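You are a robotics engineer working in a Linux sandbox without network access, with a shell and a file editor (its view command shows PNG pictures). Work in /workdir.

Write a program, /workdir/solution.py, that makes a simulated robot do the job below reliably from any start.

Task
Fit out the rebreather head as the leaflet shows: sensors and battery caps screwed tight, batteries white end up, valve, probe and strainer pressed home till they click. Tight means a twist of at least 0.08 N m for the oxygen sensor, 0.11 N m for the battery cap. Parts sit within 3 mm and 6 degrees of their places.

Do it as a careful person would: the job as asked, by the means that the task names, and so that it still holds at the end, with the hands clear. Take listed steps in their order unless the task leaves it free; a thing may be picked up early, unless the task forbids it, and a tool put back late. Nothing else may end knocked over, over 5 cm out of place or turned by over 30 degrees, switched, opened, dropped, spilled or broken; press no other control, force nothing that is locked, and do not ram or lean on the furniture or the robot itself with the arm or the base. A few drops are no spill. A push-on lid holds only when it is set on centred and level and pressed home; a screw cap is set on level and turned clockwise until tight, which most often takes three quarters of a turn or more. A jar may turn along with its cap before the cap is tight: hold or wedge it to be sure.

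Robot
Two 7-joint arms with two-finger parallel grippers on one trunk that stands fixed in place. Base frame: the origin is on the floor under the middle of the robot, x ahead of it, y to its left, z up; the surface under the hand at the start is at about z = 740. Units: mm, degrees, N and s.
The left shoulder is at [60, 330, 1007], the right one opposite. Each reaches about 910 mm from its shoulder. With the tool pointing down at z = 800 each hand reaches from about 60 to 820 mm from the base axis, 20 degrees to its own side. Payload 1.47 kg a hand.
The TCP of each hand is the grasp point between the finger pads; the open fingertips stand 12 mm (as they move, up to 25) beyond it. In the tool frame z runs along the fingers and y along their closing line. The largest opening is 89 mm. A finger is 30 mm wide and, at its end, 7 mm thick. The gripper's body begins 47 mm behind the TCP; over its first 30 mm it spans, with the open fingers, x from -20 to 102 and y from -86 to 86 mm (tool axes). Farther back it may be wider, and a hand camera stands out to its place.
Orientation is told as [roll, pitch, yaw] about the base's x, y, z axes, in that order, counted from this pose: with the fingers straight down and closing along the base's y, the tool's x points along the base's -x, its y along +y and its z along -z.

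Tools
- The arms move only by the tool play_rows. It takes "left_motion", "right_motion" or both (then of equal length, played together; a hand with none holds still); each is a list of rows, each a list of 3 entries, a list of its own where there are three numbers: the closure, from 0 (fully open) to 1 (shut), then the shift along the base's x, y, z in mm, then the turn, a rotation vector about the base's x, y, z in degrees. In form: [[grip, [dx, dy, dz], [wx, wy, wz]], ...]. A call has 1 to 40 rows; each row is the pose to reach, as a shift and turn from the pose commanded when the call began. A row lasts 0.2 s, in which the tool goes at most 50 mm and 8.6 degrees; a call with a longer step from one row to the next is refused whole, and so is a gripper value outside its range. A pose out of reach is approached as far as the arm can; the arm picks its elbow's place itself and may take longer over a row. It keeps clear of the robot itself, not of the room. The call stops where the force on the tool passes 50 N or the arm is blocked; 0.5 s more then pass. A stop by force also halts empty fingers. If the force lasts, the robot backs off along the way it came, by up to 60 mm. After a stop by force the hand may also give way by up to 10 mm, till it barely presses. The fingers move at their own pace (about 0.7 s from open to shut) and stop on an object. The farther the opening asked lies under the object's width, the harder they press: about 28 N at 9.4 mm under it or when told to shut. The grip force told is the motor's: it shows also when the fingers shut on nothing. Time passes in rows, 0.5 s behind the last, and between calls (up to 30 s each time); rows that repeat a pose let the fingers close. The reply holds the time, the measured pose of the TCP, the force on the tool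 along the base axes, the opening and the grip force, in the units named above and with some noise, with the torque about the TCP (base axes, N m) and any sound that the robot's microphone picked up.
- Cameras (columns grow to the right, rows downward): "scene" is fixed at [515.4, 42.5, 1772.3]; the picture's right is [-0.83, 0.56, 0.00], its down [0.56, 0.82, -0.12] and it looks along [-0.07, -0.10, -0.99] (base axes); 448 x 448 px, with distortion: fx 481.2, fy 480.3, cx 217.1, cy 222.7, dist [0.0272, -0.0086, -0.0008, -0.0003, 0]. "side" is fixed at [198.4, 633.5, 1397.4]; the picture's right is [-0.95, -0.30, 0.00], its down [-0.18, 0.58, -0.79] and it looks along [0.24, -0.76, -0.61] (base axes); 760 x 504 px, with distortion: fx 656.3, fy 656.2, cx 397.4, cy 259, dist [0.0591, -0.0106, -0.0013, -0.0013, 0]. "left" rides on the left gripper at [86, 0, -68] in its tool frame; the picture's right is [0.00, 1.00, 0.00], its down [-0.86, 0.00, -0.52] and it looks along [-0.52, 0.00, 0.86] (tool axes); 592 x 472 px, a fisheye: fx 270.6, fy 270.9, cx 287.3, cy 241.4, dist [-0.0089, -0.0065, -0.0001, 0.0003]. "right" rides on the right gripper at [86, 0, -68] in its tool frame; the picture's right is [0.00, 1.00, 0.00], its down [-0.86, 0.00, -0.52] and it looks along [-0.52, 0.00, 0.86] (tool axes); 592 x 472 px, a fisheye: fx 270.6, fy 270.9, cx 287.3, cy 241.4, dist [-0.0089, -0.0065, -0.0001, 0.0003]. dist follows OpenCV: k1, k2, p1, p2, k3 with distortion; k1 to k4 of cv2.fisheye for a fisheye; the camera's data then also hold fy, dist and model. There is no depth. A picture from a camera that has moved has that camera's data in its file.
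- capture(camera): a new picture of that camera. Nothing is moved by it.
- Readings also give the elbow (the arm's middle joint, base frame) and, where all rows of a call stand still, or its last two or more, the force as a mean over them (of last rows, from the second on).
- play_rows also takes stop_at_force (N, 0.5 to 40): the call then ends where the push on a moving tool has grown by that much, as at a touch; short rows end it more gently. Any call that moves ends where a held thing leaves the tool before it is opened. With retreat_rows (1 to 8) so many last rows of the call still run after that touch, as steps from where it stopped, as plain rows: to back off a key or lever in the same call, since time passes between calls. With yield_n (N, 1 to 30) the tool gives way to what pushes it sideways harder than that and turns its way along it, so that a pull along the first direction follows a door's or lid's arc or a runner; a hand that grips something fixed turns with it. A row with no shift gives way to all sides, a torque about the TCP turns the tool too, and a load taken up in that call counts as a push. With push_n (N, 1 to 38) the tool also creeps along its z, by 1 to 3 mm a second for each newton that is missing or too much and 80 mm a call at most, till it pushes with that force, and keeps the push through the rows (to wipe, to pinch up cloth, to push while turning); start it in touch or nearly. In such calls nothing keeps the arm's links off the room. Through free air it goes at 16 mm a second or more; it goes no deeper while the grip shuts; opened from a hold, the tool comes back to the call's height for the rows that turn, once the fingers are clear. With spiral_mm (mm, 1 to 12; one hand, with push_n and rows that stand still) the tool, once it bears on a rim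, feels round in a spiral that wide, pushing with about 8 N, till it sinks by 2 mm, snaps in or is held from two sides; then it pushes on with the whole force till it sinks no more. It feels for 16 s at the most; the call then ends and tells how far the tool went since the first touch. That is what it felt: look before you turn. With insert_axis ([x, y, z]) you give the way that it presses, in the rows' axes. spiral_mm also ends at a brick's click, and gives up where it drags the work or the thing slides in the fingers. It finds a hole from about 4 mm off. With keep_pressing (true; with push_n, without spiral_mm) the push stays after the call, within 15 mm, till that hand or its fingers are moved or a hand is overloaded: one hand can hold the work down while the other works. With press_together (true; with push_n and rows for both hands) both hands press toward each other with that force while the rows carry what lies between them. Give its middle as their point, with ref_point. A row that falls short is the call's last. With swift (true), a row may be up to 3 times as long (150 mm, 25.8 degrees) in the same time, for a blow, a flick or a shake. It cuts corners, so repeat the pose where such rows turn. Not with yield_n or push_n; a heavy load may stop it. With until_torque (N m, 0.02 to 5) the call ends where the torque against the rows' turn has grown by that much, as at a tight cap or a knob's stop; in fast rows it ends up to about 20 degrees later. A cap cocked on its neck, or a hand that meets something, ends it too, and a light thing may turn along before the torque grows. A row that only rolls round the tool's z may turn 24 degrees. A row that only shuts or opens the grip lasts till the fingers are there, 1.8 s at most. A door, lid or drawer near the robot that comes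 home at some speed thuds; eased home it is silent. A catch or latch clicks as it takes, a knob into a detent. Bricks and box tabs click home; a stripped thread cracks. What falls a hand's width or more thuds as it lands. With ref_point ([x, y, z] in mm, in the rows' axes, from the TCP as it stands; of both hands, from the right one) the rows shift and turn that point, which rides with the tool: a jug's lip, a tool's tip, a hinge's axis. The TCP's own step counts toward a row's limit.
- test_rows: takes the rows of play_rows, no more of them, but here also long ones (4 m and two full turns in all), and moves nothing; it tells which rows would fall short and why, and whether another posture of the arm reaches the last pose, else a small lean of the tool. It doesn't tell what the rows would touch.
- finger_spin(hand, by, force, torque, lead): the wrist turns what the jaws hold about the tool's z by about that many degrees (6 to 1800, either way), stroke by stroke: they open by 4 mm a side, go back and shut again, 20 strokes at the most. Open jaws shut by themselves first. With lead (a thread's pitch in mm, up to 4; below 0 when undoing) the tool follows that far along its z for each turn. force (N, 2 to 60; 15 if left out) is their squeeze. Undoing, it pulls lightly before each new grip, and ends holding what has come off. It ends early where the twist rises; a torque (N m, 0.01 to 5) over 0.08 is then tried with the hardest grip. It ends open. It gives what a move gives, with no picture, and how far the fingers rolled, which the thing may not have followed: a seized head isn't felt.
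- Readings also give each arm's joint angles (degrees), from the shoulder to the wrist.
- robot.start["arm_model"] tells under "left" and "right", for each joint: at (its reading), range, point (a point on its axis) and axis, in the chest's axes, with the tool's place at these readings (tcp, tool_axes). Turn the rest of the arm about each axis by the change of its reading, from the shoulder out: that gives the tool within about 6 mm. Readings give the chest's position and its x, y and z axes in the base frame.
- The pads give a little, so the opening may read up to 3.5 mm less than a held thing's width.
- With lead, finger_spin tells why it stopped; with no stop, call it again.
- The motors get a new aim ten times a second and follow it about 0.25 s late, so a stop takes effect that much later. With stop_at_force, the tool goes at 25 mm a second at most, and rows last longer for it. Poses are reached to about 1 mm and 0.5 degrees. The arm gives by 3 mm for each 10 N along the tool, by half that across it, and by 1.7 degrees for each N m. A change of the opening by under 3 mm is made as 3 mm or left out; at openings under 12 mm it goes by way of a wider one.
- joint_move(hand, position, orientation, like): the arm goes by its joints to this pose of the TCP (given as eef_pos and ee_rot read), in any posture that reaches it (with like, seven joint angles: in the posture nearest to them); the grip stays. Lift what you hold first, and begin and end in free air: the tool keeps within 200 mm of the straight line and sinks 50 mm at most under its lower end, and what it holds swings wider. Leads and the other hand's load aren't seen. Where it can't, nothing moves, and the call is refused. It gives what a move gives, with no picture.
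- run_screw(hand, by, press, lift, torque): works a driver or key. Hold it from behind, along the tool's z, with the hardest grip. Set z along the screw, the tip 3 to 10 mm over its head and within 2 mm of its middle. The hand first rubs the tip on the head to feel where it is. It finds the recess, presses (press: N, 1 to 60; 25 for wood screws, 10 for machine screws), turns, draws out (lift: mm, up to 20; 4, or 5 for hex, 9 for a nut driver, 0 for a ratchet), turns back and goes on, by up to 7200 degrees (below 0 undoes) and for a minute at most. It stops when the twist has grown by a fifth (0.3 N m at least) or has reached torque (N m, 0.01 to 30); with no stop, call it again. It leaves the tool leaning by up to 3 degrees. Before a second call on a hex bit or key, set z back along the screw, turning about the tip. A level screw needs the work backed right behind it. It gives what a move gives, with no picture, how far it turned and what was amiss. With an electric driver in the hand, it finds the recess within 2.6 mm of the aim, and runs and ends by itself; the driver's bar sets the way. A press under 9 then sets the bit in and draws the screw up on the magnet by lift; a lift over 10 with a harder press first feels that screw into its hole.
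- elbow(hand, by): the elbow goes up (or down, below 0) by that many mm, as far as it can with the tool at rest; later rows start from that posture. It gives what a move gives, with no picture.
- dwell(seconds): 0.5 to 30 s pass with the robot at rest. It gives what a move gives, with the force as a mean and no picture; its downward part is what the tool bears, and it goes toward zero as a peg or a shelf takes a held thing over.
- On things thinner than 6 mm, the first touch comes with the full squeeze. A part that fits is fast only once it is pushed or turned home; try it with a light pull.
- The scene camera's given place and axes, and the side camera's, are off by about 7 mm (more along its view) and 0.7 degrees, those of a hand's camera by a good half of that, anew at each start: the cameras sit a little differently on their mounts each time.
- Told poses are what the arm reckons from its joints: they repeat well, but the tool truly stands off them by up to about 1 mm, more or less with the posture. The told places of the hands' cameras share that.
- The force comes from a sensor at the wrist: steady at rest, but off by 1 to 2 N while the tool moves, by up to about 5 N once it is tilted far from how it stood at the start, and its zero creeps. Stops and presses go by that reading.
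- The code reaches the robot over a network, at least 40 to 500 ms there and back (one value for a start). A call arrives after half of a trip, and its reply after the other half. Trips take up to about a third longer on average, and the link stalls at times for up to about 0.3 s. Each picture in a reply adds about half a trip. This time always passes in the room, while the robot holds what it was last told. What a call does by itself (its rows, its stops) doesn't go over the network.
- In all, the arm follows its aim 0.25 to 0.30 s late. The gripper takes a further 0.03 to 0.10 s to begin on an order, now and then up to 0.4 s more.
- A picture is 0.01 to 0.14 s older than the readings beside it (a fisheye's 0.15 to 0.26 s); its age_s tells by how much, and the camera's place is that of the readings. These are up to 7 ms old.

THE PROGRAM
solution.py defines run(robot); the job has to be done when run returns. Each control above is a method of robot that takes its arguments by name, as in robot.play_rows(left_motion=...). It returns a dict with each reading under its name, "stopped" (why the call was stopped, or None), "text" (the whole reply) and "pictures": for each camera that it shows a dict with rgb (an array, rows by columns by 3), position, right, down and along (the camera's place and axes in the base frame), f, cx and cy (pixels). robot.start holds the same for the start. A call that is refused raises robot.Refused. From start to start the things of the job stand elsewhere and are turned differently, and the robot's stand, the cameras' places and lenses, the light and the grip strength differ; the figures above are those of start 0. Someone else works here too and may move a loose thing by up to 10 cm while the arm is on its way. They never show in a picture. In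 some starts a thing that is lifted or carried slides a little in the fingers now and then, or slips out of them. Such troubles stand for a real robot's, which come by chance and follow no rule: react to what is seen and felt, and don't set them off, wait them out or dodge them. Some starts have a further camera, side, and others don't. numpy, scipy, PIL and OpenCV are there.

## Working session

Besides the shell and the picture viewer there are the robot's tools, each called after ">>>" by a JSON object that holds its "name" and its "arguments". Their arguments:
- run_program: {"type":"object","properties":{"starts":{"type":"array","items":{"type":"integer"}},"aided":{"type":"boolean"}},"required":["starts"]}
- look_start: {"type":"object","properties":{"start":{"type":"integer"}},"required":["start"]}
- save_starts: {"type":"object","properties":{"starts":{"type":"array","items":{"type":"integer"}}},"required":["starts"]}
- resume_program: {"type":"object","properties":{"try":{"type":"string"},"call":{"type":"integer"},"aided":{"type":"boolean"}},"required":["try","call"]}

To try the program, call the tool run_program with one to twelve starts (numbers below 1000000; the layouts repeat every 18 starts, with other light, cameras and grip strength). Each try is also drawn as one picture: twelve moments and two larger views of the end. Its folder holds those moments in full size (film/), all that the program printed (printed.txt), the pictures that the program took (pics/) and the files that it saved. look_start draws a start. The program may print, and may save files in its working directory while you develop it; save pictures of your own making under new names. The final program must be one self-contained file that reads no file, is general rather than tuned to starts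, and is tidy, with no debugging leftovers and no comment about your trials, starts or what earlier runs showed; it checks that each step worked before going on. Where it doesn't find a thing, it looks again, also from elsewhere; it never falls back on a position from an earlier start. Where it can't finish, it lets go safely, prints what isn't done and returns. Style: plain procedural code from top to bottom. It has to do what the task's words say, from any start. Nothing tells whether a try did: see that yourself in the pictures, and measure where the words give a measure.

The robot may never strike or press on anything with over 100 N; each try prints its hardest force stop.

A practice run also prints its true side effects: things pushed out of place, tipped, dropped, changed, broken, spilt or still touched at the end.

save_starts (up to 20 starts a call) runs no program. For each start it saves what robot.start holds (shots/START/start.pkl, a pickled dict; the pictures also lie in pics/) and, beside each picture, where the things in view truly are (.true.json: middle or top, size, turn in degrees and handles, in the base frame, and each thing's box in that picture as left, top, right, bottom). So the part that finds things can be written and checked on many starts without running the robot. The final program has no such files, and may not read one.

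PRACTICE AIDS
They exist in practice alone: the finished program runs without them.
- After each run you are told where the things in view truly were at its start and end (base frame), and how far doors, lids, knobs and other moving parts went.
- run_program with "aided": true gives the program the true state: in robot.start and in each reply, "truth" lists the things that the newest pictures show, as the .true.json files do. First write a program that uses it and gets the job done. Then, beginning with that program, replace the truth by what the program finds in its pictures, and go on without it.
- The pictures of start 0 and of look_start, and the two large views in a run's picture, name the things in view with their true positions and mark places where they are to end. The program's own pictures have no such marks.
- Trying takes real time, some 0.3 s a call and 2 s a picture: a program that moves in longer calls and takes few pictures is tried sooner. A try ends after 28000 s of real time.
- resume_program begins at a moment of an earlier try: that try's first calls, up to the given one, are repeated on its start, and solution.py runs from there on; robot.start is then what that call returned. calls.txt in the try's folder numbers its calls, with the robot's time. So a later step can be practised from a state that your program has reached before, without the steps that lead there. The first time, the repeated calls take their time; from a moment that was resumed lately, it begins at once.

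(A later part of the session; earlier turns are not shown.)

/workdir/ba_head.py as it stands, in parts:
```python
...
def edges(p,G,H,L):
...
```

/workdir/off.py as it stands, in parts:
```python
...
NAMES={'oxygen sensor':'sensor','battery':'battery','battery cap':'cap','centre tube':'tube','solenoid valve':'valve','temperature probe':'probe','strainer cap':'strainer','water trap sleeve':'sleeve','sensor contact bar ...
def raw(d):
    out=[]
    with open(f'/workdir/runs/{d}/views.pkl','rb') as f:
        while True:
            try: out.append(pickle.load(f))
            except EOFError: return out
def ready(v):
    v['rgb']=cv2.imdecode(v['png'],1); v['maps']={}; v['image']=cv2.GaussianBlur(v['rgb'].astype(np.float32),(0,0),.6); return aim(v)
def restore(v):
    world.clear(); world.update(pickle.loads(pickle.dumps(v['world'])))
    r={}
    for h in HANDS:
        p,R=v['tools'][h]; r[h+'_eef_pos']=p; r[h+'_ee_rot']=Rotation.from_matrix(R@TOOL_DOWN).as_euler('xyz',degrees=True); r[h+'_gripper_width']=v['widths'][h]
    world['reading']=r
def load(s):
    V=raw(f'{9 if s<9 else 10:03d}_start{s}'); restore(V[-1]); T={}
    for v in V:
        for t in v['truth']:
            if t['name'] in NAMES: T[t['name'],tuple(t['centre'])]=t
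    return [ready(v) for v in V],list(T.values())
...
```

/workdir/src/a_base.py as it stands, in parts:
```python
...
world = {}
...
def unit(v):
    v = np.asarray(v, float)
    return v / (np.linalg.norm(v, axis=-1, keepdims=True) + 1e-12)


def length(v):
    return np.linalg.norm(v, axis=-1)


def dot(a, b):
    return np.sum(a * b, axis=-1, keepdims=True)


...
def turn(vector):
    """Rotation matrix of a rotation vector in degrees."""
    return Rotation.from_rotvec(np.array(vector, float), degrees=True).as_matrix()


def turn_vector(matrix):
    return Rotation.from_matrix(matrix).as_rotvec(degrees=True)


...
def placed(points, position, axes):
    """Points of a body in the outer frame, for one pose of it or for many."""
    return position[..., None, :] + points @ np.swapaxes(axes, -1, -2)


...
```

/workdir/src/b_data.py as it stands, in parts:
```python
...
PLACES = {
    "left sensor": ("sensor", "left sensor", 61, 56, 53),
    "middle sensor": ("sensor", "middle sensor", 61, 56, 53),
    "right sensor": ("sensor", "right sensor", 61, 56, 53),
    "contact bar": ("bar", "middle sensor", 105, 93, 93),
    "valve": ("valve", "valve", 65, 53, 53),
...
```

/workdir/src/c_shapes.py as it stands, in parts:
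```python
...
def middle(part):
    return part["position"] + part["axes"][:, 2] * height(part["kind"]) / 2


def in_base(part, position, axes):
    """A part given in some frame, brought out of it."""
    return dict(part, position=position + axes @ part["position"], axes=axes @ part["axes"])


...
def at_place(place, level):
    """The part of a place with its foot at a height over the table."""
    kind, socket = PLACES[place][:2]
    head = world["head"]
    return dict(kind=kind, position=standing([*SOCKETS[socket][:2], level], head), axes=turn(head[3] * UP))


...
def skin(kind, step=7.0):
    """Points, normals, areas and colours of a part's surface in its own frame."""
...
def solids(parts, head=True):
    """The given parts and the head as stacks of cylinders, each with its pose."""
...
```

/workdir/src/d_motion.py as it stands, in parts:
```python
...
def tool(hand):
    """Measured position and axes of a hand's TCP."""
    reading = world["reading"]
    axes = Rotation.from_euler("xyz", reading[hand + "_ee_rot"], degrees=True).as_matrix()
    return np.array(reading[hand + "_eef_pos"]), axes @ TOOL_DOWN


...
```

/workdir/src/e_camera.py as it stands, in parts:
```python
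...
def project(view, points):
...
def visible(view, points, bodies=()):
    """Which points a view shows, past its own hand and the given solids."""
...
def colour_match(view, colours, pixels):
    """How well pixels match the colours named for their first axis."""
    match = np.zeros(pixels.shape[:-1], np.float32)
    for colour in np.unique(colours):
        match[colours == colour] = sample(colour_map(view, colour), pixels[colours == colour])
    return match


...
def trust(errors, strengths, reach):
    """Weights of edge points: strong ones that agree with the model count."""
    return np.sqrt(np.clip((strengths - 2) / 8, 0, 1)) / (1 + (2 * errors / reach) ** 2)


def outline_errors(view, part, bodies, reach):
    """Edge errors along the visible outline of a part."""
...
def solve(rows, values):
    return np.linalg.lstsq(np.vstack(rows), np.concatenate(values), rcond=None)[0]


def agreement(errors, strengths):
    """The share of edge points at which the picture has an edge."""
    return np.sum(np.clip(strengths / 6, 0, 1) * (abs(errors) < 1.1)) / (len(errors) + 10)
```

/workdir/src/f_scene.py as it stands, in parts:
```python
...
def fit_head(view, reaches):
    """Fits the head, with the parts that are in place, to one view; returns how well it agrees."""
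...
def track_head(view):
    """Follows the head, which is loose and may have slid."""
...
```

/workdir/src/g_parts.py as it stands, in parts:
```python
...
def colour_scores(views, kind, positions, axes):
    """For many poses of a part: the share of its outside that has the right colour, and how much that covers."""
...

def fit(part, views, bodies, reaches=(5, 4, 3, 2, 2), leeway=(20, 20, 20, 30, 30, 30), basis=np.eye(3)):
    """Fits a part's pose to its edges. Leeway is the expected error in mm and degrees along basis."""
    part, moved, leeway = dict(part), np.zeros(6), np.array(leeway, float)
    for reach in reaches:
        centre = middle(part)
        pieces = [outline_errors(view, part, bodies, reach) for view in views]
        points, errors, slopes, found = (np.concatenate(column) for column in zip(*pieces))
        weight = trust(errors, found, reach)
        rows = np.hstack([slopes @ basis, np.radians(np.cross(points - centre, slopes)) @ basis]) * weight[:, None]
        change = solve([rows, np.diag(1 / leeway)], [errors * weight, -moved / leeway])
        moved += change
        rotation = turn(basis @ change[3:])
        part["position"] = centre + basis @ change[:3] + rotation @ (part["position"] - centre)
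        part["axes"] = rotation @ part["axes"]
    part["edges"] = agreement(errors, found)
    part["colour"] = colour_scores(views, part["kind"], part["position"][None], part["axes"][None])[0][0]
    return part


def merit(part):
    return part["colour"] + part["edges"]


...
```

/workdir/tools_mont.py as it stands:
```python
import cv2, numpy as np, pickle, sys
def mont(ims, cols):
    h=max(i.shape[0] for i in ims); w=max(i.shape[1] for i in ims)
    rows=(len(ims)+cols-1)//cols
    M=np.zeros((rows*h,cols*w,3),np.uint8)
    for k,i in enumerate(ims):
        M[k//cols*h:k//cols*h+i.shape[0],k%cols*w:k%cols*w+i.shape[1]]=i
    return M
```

```bash
cd /workdir; python3 - <<'E'
s=open('src/g_parts.py').read()
old=s[s.index('def fit(part'):s.index('def merit')]
new='''def fit(part, views, bodies, reaches=(5, 4, 3, 2, 2), leeway=(20, 20, 20, 30, 30, 30), basis=np.eye(3), pivot=None):
    """Fits a part's pose to its edges. Leeway is the expected error in mm and degrees along basis."""
    part, moved, leeway = dict(part), np.zeros(6), np.array(leeway, float)
    centre = middle(part) if pivot is None else pivot
    for reach in reaches:
        pieces = [outline_errors(view, part, bodies, reach) for view in views]
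        points, errors, slopes, found = (np.concatenate(column) for column in zip(*pieces))
        weight = trust(errors, found, reach)
        rows = np.hstack([slopes @ basis, np.radians(np.cross(points - centre, slopes)) @ basis]) * weight[:, None]
        change = solve([rows, np.diag(1 / leeway)], [errors * weight, -moved / leeway])
        moved += change
        rotation, shift = turn(basis @ change[3:]), basis @ change[:3]
        part["position"] = centre + shift + rotation @ (part["position"] - centre)
        part["axes"], centre = rotation @ part["axes"], centre + shift
    part["edges"] = agreement(errors, found)
    part["colour"] = colour_scores(views, part["kind"], part["position"][None], part["axes"][None])[0][0]
    return part


'''
open('src/g_parts.py','w').write(s.replace(old,new))
E
cat > u5.py <<'E'
exec(open('/workdir/off.py').read())
cases=[]
for s in (0,1,3,5,7,9,10,14,17):
    V=raw(f'011_start{s}')
    for i in range(2,len(V)):
        if V[i]['stack'][-1]=='set_in' and V[i-1]['stack'][-1]!='set_in':
            h=V[i]['hand']; ho=V[i-1]['stack'][-1]=='hand_over'
            prior=(V[i-1] if ho else V[i])['world']['held'][h]
            cases.append((s,i,ho,prior,V[i],V[i+1]))
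pickle.dump(cases,open('cases011.pkl','wb')); print(len(cases))
E
python3 u5.py; cat > u6.py <<'E'
exec(open('/workdir/off.py').read())
cases=pickle.load(open('cases011.pkl','rb')); R={}
for s,i,ho,prior,v,v2 in cases:
    if prior['kind']=='bar': continue
    restore(v); ready(v); h=v['hand']; world['held'][h]=prior; fit_head(v,(4,3,2,2))
    P,A=tool(h); part=in_base(prior,P,A)
    ts=[t for t in v['truth'] if NAMES.get(t['name'])==prior['kind']]; t=min(ts,key=lambda t:length(middle(part)-t['centre']))
    th=[t for t in v['truth'] if t['name']=='rebreather head'][0]
    true=np.array(t['centre'])-[*th['centre'][:2],740]+world['head'][:3]
    pv=P+15*A[:,2]; line='%d #%d %s %s t%d '%(s,i,prior['kind'][:4],'H' if ho else 'D',t['tilt'])
    for name,lw in dict(prior=(.001,)*6,z=(.01,.1,8,.1,.1,.1),x=(8,.1,.01,.1,.1,.1),zp=(.01,.3,8,.3,5,.1)).items():
        f=fit(part,[v],(),(8,5,3,2,2),lw,A,pv); e=(middle(f)-true)@A; R.setdefault((name,ho),[]).append(e)
        line+='| %s e%.2f'%(e,f['edges'])+(' p%.1f'%(turn_vector(f['axes']@part['axes'].T)@A[:,1]) if name=='zp' else '')
    print(line)
for k,e in R.items(): print(k,np.mean(e,0).round(2).tolist(),np.sqrt(np.mean(np.square(e),0)).round(2).tolist())
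E
python3 u6.py
```

```text
45
0 #23 sens H t0 | [ 1.  1. -1.] e0.63| [ 1.   0.8 -0.9] e0.68| [ 0.8  0.8 -1. ] e0.63| [ 0.8  0.6 -0.7] e0.65 p-0.8
0 #41 sens H t1 | [ 0.7  0.4 -0.6] e0.55| [ 0.7  0.2 -1.1] e0.64| [ 0.2  0.2 -0.6] e0.72| [ 0.6 -0.  -1.1] e0.70 p-0.2
0 #53 sens H t2 | [-0.9 -0.7 -0.4] e0.45| [-0.9 -0.6  0.4] e0.56| [-0.5 -0.6 -0.4] e0.51| [-0.5 -0.2  0.1] e0.72 p1.9
0 #78 valv H t3 | [ 1.1  0.8 -1. ] e0.60| [ 1.1  0.8 -1.1] e0.64| [ 0.8  0.7 -1. ] e0.66| [ 1.   0.6 -1.1] e0.67 p-0.2
0 #115 prob H t1 | [-0.4 -0.8 -2.8] e0.44| [-0.4 -0.7 -1.7] e0.55| [ 0.2 -0.7 -2.8] e0.49| [-0.3 -0.4 -1.7] e0.56 p0.4
0 #122 batt D t0 | [ 0.6 -0.2  0.3] e0.61| [0.6 0.  0.6] e0.67| [0.8 0.  0.3] e0.65| [0.3 0.2 0.7] e0.66 p-0.4
0 #127 batt D t1 | [ 0.1 -0.2  0.6] e0.57| [ 0.1 -0.2  0.8] e0.59| [ 0.3 -0.2  0.6] e0.58| [ 0.4 -0.1  0.7] e0.63 p0.6
0 #132 cap D t0 | [-0.2 -0.2  0.7] e0.78| [-0.2 -0.2  0.6] e0.80| [-0.4 -0.2  0.7] e0.80| [-0.4 -0.2  0.8] e0.77 p-1.1
0 #140 cap D t0 | [0.1 0.3 0.9] e0.45| [ 0.1  0.3 -0.1] e0.75| [-1.   0.3  0.9] e0.76| [-0.6  0.3  0.7] e0.84 p-3.7
0 #146 tube D t0 | [ 1.4  0.2 -1. ] e0.70| [ 1.4  0.2 -1. ] e0.71| [ 1.4  0.2 -1. ] e0.71| [ 1.8  0.2 -1.1] e0.68 p0.7
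0 #151 slee D t0 | [ 0.7 -0.4 -0.8] e0.76| [ 0.7 -0.3 -0.8] e0.78| [ 0.7 -0.3 -0.8] e0.77| [ 0.5 -0.2 -0.8] e0.78 p-0.6
0 #156 stra D t0 | [-1.3 -0.8 -0.6] e0.47| [-1.3 -0.8  0.8] e0.63| [ 0.1 -0.8 -0.6] e0.71| [-1.1 -0.9  0.3] e0.73 p2.2
1 #23 sens H t1 | [0.1 0.4 0.1] e0.63| [ 0.1  0.3 -0. ] e0.64| [-0.1  0.3  0.1] e0.64| [ 0.3  0.2 -0.1] e0.70 p0.9
1 #33 sens H t1 | [0.8 0.  0.1] e0.73| [ 0.8  0.  -0.1] e0.70| [0.6 0.  0.1] e0.70| [ 0.8  0.  -0.1] e0.72 p0.2
3 #33 sens H t1 | [ 0.3  0.4 -1.3] e0.56| [ 0.3  0.4 -0.7] e0.58| [ 0.6  0.4 -1.3] e0.57| [ 0.4  0.5 -0.8] e0.64 p0.4
3 #43 sens H t1 | [ 0.8 -0.5 -0. ] e0.55| [ 0.8 -0.4 -0. ] e0.56| [ 0.7 -0.4 -0. ] e0.58| [ 0.7 -0.2 -0. ] e0.65 p-0.2
3 #61 sens H t1 | [ 1.2 -0.1 -1.6] e0.50| [ 1.2 -0.  -0.9] e0.52| [ 1.5 -0.  -1.6] e0.53| [ 1.3  0.2 -0.9] e0.61 p0.7
5 #23 sens H t2 | [-0.3  1.3 -1.6] e0.49| [-0.3  1.2 -0.3] e0.56| [ 0.3  1.2 -1.6] e0.50| [ 0.1  1.  -0.5] e0.69 p1.7
7 #31 sens H t2 | [ 0.3  0.8 -1.1] e0.53| [ 0.3  0.8 -0.7] e0.49| [ 0.5  0.8 -1.1] e0.52| [ 0.4  0.4 -0.7] e0.61 p0.3
7 #41 sens H t1 | [-0.7  0.1  1.5] e0.58| [-0.7  0.2  1.1] e0.67| [-1.1  0.2  1.5] e0.70| [-0.7  0.4  1.1] e0.73 p0.0
7 #53 sens H t1 | [-0.6 -0.3  0.8] e0.59| [-0.6 -0.2  0.3] e0.65| [-1.1 -0.2  0.8] e0.68| [-0.7 -0.   0.3] e0.74 p-0.5
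9 #23 sens H t1 | [-0.3 -0.   0.6] e0.48| [-0.3  0.   1.1] e0.58| [-0.1  0.   0.6] e0.50| [0.3 0.2 0.6] e0.64 p2.4
9 #33 sens H t2 | [-1.1 -0.1 -0.1] e0.41| [-1.1 -0.   0.7] e0.59| [-0.8 -0.  -0.1] e0.50| [-0.5  0.2  0.2] e0.67 p2.6
9 #43 sens H t2 | [-1.4 -0.3  0.9] e0.43| [-1.4 -0.2  1.6] e0.53| [-1.1 -0.2  0.9] e0.54| [-0.8  0.1  0.9] e0.66 p2.6
9 #106 valv H t1 | [-0.7  0.3 -1.1] e0.45| [-0.7  0.4  0.9] e0.63| [ 0.5  0.4 -1.1] e0.53| [-0.1  0.6  0.1] e0.58 p1.5
9 #130 prob H t2 | [-2.5 -0.4 -2.1] e0.30| [-2.5 -0.3  0.2] e0.44| [-0.8 -0.3 -2.1] e0.43| [-2.1  0.1 -0.1] e0.63 p1.0
9 #145 batt D t0 | [-0.1 -0.3  0.4] e0.55| [-0.1 -0.3  0.6] e0.53| [ 0.1 -0.3  0.4] e0.53| [ 0.1 -0.2  0.6] e0.56 p0.4
9 #161 batt D t0 | [0.5 0.2 0.8] e0.56| [0.5 0.2 0.8] e0.58| [0.5 0.2 0.8] e0.58| [0.5 0.  0.8] e0.60 p-0.1
9 #177 batt D t0 | [ 0.  -0.1  0.9] e0.58| [-0.  -0.1  1.2] e0.55| [ 0.3 -0.2  0.9] e0.54| [-0.  -0.3  1.2] e0.58 p-0.0
10 #23 sens H t1 | [ 0.   0.1 -1.2] e0.54| [ 0.   0.2 -1.7] e0.61| [-0.4  0.2 -1.2] e0.65| [-0.1  0.3 -1.6] e0.63 p-0.6
10 #41 sens H t1 | [ 0.7  0.  -0.2] e0.52| [ 0.7  0.1 -0.8] e0.52| [ 0.1  0.1 -0.2] e0.65| [ 0.3  0.4 -0.6] e0.60 p-1.6
10 #61 sens H t2 | [-0.2  0.9  0.6] e0.54| [-0.2  0.8  0.7] e0.58| [-0.2  0.8  0.6] e0.58| [0.3 0.5 0.2] e0.72 p2.2
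14 #23 sens H t1 | [-0.3  0.2  0.9] e0.60| [-0.3  0.2  0.2] e0.72| [-1.   0.2  0.9] e0.76| [-0.4  0.3  0.2] e0.80 p-0.1
14 #33 sens H t1 | [-0.   0.1  0.5] e0.60| [-0.   0.2 -0.4] e0.79| [-0.9  0.2  0.5] e0.81| [ 0.   0.3 -0.4] e0.80 p0.3
14 #51 sens H t1 | [0.3 0.5 0.3] e0.72| [ 0.3  0.6 -0.2] e0.76| [-0.2  0.5  0.3] e0.78| [ 0.4  0.6 -0.3] e0.80 p0.6
17 #41 sens H t1 | [0.7 0.5 2.6] e0.39| [0.7 0.5 0.4] e0.64| [-1.   0.5  2.6] e0.72| [0.6 0.5 0.6] e0.64 p-0.3
17 #51 sens H t0 | [-0.5  0.1  0.4] e0.68| [-0.5  0.1 -0. ] e0.74| [-1.   0.1  0.4] e0.79| [-0.6  0.1 -0. ] e0.79 p-0.2
17 #61 sens H t1 | [0.5 0.2 0.5] e0.52| [ 0.5  0.3 -0. ] e0.57| [-0.   0.3  0.5] e0.63| [ 0.5  0.6 -0.1] e0.60 p-0.4
17 #76 valv H t0 | [-0.5  0.7  0.5] e0.59| [-0.5  0.6 -0.1] e0.52| [-0.7  0.6  0.5] e0.59| [-0.1  0.5 -0.6] e0.63 p1.0
('prior', True) [-0.07, 0.2, -0.19] [0.81, 0.53, 1.14]
('z', True) [-0.07, 0.22, -0.11] [0.81, 0.49, 0.82]
('x', True) [-0.15, 0.22, -0.19] [0.72, 0.49, 1.14]
('zp', True) [0.07, 0.29, -0.25] [0.68, 0.42, 0.71]
('prior', False) [0.18, -0.14, 0.22] [0.7, 0.34, 0.74]
('z', False) [0.18, -0.12, 0.34] [0.71, 0.34, 0.78]
('x', False) [0.29, -0.12, 0.22] [0.7, 0.32, 0.74]
('zp', False) [0.15, -0.12, 0.38] [0.76, 0.35, 0.79]
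```

```bash
cd /workdir; cat > u7.py <<'E'
exec(open('/workdir/off.py').read())
def truly(place,T):
    kind=PLACES[place][0]; p=at_place(place,PLACES[place][4])
    return min([length(middle(p)-t['centre']) for t in T if NAMES.get(t['name'])==kind]+[99])
def vis_colour(part,views,bodies):
    pts,nrm,ar,col=skin(part['kind'],4.0); pts=placed(pts,part['position'],part['axes']); nrm=nrm@part['axes'].T; a=b=0
    for v in views:
        w=np.maximum(dot(nrm,unit(v['eye']-pts))[:,0],0)*ar*visible(v,pts+.6*nrm,bodies+solids([part],head=False))
        a+=np.sum(w*colour_match(v,col,project(v,pts))); b+=w.sum()
    return a/(b+1e-6)
res={}
for s in (0,3,7,9,10,14,17):
    V=raw(f'011_start{s}'); i=0
    for i,v in enumerate(V):
        if v['stack']==['fill']: vs=[v]; mode='one'
        elif v['stack']==['survey'] and V[i-1]['stack']!=['survey']: vs=V[i:i+6]; mode='sur'
        else: continue
        restore(vs[-1]); vs=[ready(dict(x)) for x in vs]; T=sum([x['truth'] for x in vs],[])
        fitted=[p for p in PLACES if truly(p,T)<3]; world['fitted']={p:PLACES[p][4] for p in fitted}
        try: track_head(vs[0])
        except Setback: print('lost',s,i)
        todo=[p for p in PLACES if p not in fitted]
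        for place,dz in [(p,d) for p in fitted[-1:] for d in (0,-6)]+[(p,0) for p in todo[:1] if mode=='sur' or p in('middle sensor','probe','right battery','right cap','sleeve','strainer','contact bar')]:
            part=at_place(place,PLACES[place][4]+dz); bodies=solids([at_place(*it) for it in world['fitted'].items() if it[0]!=place])
            f=fit(part,vs,bodies,(3,2,2),(.5,.5,.2,.5,.5,.5))
            res.setdefault((mode,'off' if dz else place in fitted,PLACES[place][0]),[]).append('%.2f/%.2f/%.1f'%(f['edges'],vis_colour(f,vs,bodies),length(middle(f)-middle(part))))
for k in sorted(res,key=str): print(k,' '.join(res[k][:14]))
E
python3 u7.py
```

```text
('one', 'off', 'bar') 0.55/0.78/0.2 0.59/0.75/0.3 0.33/0.78/0.3 0.41/0.78/0.4 0.62/0.76/0.1 0.50/0.79/0.2
('one', 'off', 'battery') 0.33/0.50/0.1 0.28/0.75/0.1
('one', 'off', 'cap') 0.42/0.86/0.3 0.43/0.85/0.2
('one', 'off', 'probe') 0.58/0.86/0.0 0.56/0.93/0.2
('one', 'off', 'sensor') 0.47/0.61/0.2 0.41/0.59/0.0 0.43/0.60/0.2 0.42/0.54/0.1 0.53/0.57/0.2 0.52/0.59/0.2 0.47/0.58/0.4 0.51/0.56/0.4 0.47/0.74/0.2 0.47/0.55/0.5 0.48/0.57/0.5 0.42/0.68/0.1 0.43/0.53/0.3 0.45/0.54/0.3
('one', 'off', 'sleeve') 0.46/0.91/0.3
('one', 'off', 'strainer') 0.45/0.88/0.2
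('one', 'off', 'tube') 0.45/0.51/0.2
('one', 'off', 'valve') 0.46/0.84/0.4 0.41/0.80/0.5 0.35/0.92/0.3
('one', False, 'bar') 0.19/0.01/0.3 0.20/0.00/0.3 0.32/0.09/0.4 0.17/0.03/0.4 0.11/0.00/0.3 0.10/0.00/0.3 0.09/0.00/0.3 0.09/0.00/0.2 0.10/0.00/0.2 0.16/0.00/0.2 0.19/0.01/0.3 0.12/0.00/0.1
('one', False, 'battery') 0.19/0.06/0.1
('one', False, 'cap') 0.25/0.00/0.7
('one', False, 'probe') 0.37/0.47/0.5 0.33/0.49/0.5 0.36/0.45/0.6
('one', False, 'sensor') 0.22/0.04/0.6 0.28/0.00/0.1 0.19/0.03/0.5 0.19/0.02/0.6 0.37/0.00/0.1 0.28/0.00/0.1 0.33/0.00/0.1 0.29/0.00/0.4
('one', False, 'sleeve') 0.24/0.00/0.0
('one', False, 'strainer') 0.29/0.00/0.1
('one', True, 'bar') 0.87/0.74/0.2 0.89/0.75/0.2 0.80/0.76/0.4 0.77/0.78/0.3 0.89/0.76/0.2 0.90/0.77/0.3
('one', True, 'battery') 0.75/0.58/0.4 0.81/0.86/0.6
('one', True, 'cap') 0.83/0.92/0.1 0.82/0.90/0.3
('one', True, 'probe') 0.65/0.72/0.2 0.60/0.92/0.4
('one', True, 'sensor') 0.80/0.77/0.1 0.80/0.70/0.2 0.77/0.73/0.1 0.76/0.63/0.1 0.78/0.68/0.2 0.81/0.76/0.1 0.77/0.72/0.1 0.77/0.67/0.2 0.85/0.91/0.1 0.84/0.69/0.1 0.77/0.74/0.1 0.81/0.83/0.0 0.72/0.64/0.1 0.73/0.65/0.1
('one', True, 'sleeve') 0.81/0.95/0.2
('one', True, 'strainer') 0.76/0.97/0.1
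('one', True, 'tube') 0.78/0.65/0.1
('one', True, 'valve') 0.58/0.92/0.3 0.50/0.92/0.5 0.36/0.98/0.5
('sur', 'off', 'bar') 0.50/0.70/0.8 0.51/0.72/0.6 0.51/0.71/0.7 0.42/0.69/0.6 0.35/0.69/0.5 0.42/0.70/0.7 0.42/0.70/0.6 0.43/0.69/0.5 0.44/0.69/0.4
('sur', 'off', 'battery') 0.54/0.54/0.3
('sur', 'off', 'probe') 0.66/0.90/0.6 0.60/0.92/0.5
('sur', 'off', 'sensor') 0.52/0.55/0.2 0.60/0.55/0.3 0.49/0.50/0.4 0.53/0.51/0.1 0.59/0.51/0.3 0.60/0.52/0.2 0.62/0.52/0.1 0.59/0.51/0.4 0.61/0.51/0.3 0.46/0.52/0.4 0.42/0.49/0.6 0.55/0.45/0.6
('sur', 'off', 'valve') 0.51/0.83/0.3 0.54/0.83/0.4 0.46/0.81/0.4 0.52/0.74/0.4 0.55/0.80/0.4
('sur', False, 'bar') 0.33/0.03/0.3 0.31/0.03/0.4 0.31/0.03/0.2 0.30/0.03/0.2 0.30/0.03/0.4 0.31/0.03/0.1
('sur', False, 'battery') 0.45/0.05/0.5 0.47/0.04/0.6 0.33/0.10/0.1
('sur', False, 'probe') 0.35/0.31/0.3 0.37/0.31/0.4 0.31/0.25/0.3 0.78/0.93/0.4 0.43/0.32/0.6
('sur', False, 'sensor') 0.37/0.01/0.6 0.40/0.02/0.5 0.38/0.06/0.1 0.36/0.13/0.5 0.39/0.01/0.3 0.33/0.00/0.5 0.35/0.05/0.4 0.35/0.04/0.4 0.36/0.02/0.4 0.37/0.02/0.3
('sur', False, 'valve') 0.60/0.83/0.3 0.38/0.45/0.4 0.36/0.38/0.2 0.35/0.46/0.4 0.37/0.46/0.6 0.37/0.47/0.6 0.35/0.46/0.4 0.34/0.47/0.4 0.36/0.36/0.5
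('sur', True, 'bar') 0.80/0.74/0.5 0.89/0.76/0.2 0.76/0.73/1.0 0.63/0.74/0.7 0.56/0.74/0.6 0.70/0.74/0.8 0.61/0.74/0.7 0.68/0.74/0.9 0.88/0.77/0.6
('sur', True, 'battery') 0.71/0.53/0.3
('sur', True, 'probe') 0.60/0.85/0.5 0.56/0.86/0.4
('sur', True, 'sensor') 0.89/0.68/0.8 0.88/0.64/1.1 0.91/0.62/0.4 0.90/0.61/0.3 0.84/0.61/1.1 0.81/0.62/0.8 0.83/0.62/0.9 0.80/0.60/0.9 0.81/0.60/1.0 0.80/0.63/0.9 0.71/0.59/0.9 0.90/0.60/0.6
('sur', True, 'valve') 0.74/0.89/0.7 0.74/0.89/0.7 0.55/0.87/1.6 0.58/0.80/1.2 0.73/0.90/0.3
```

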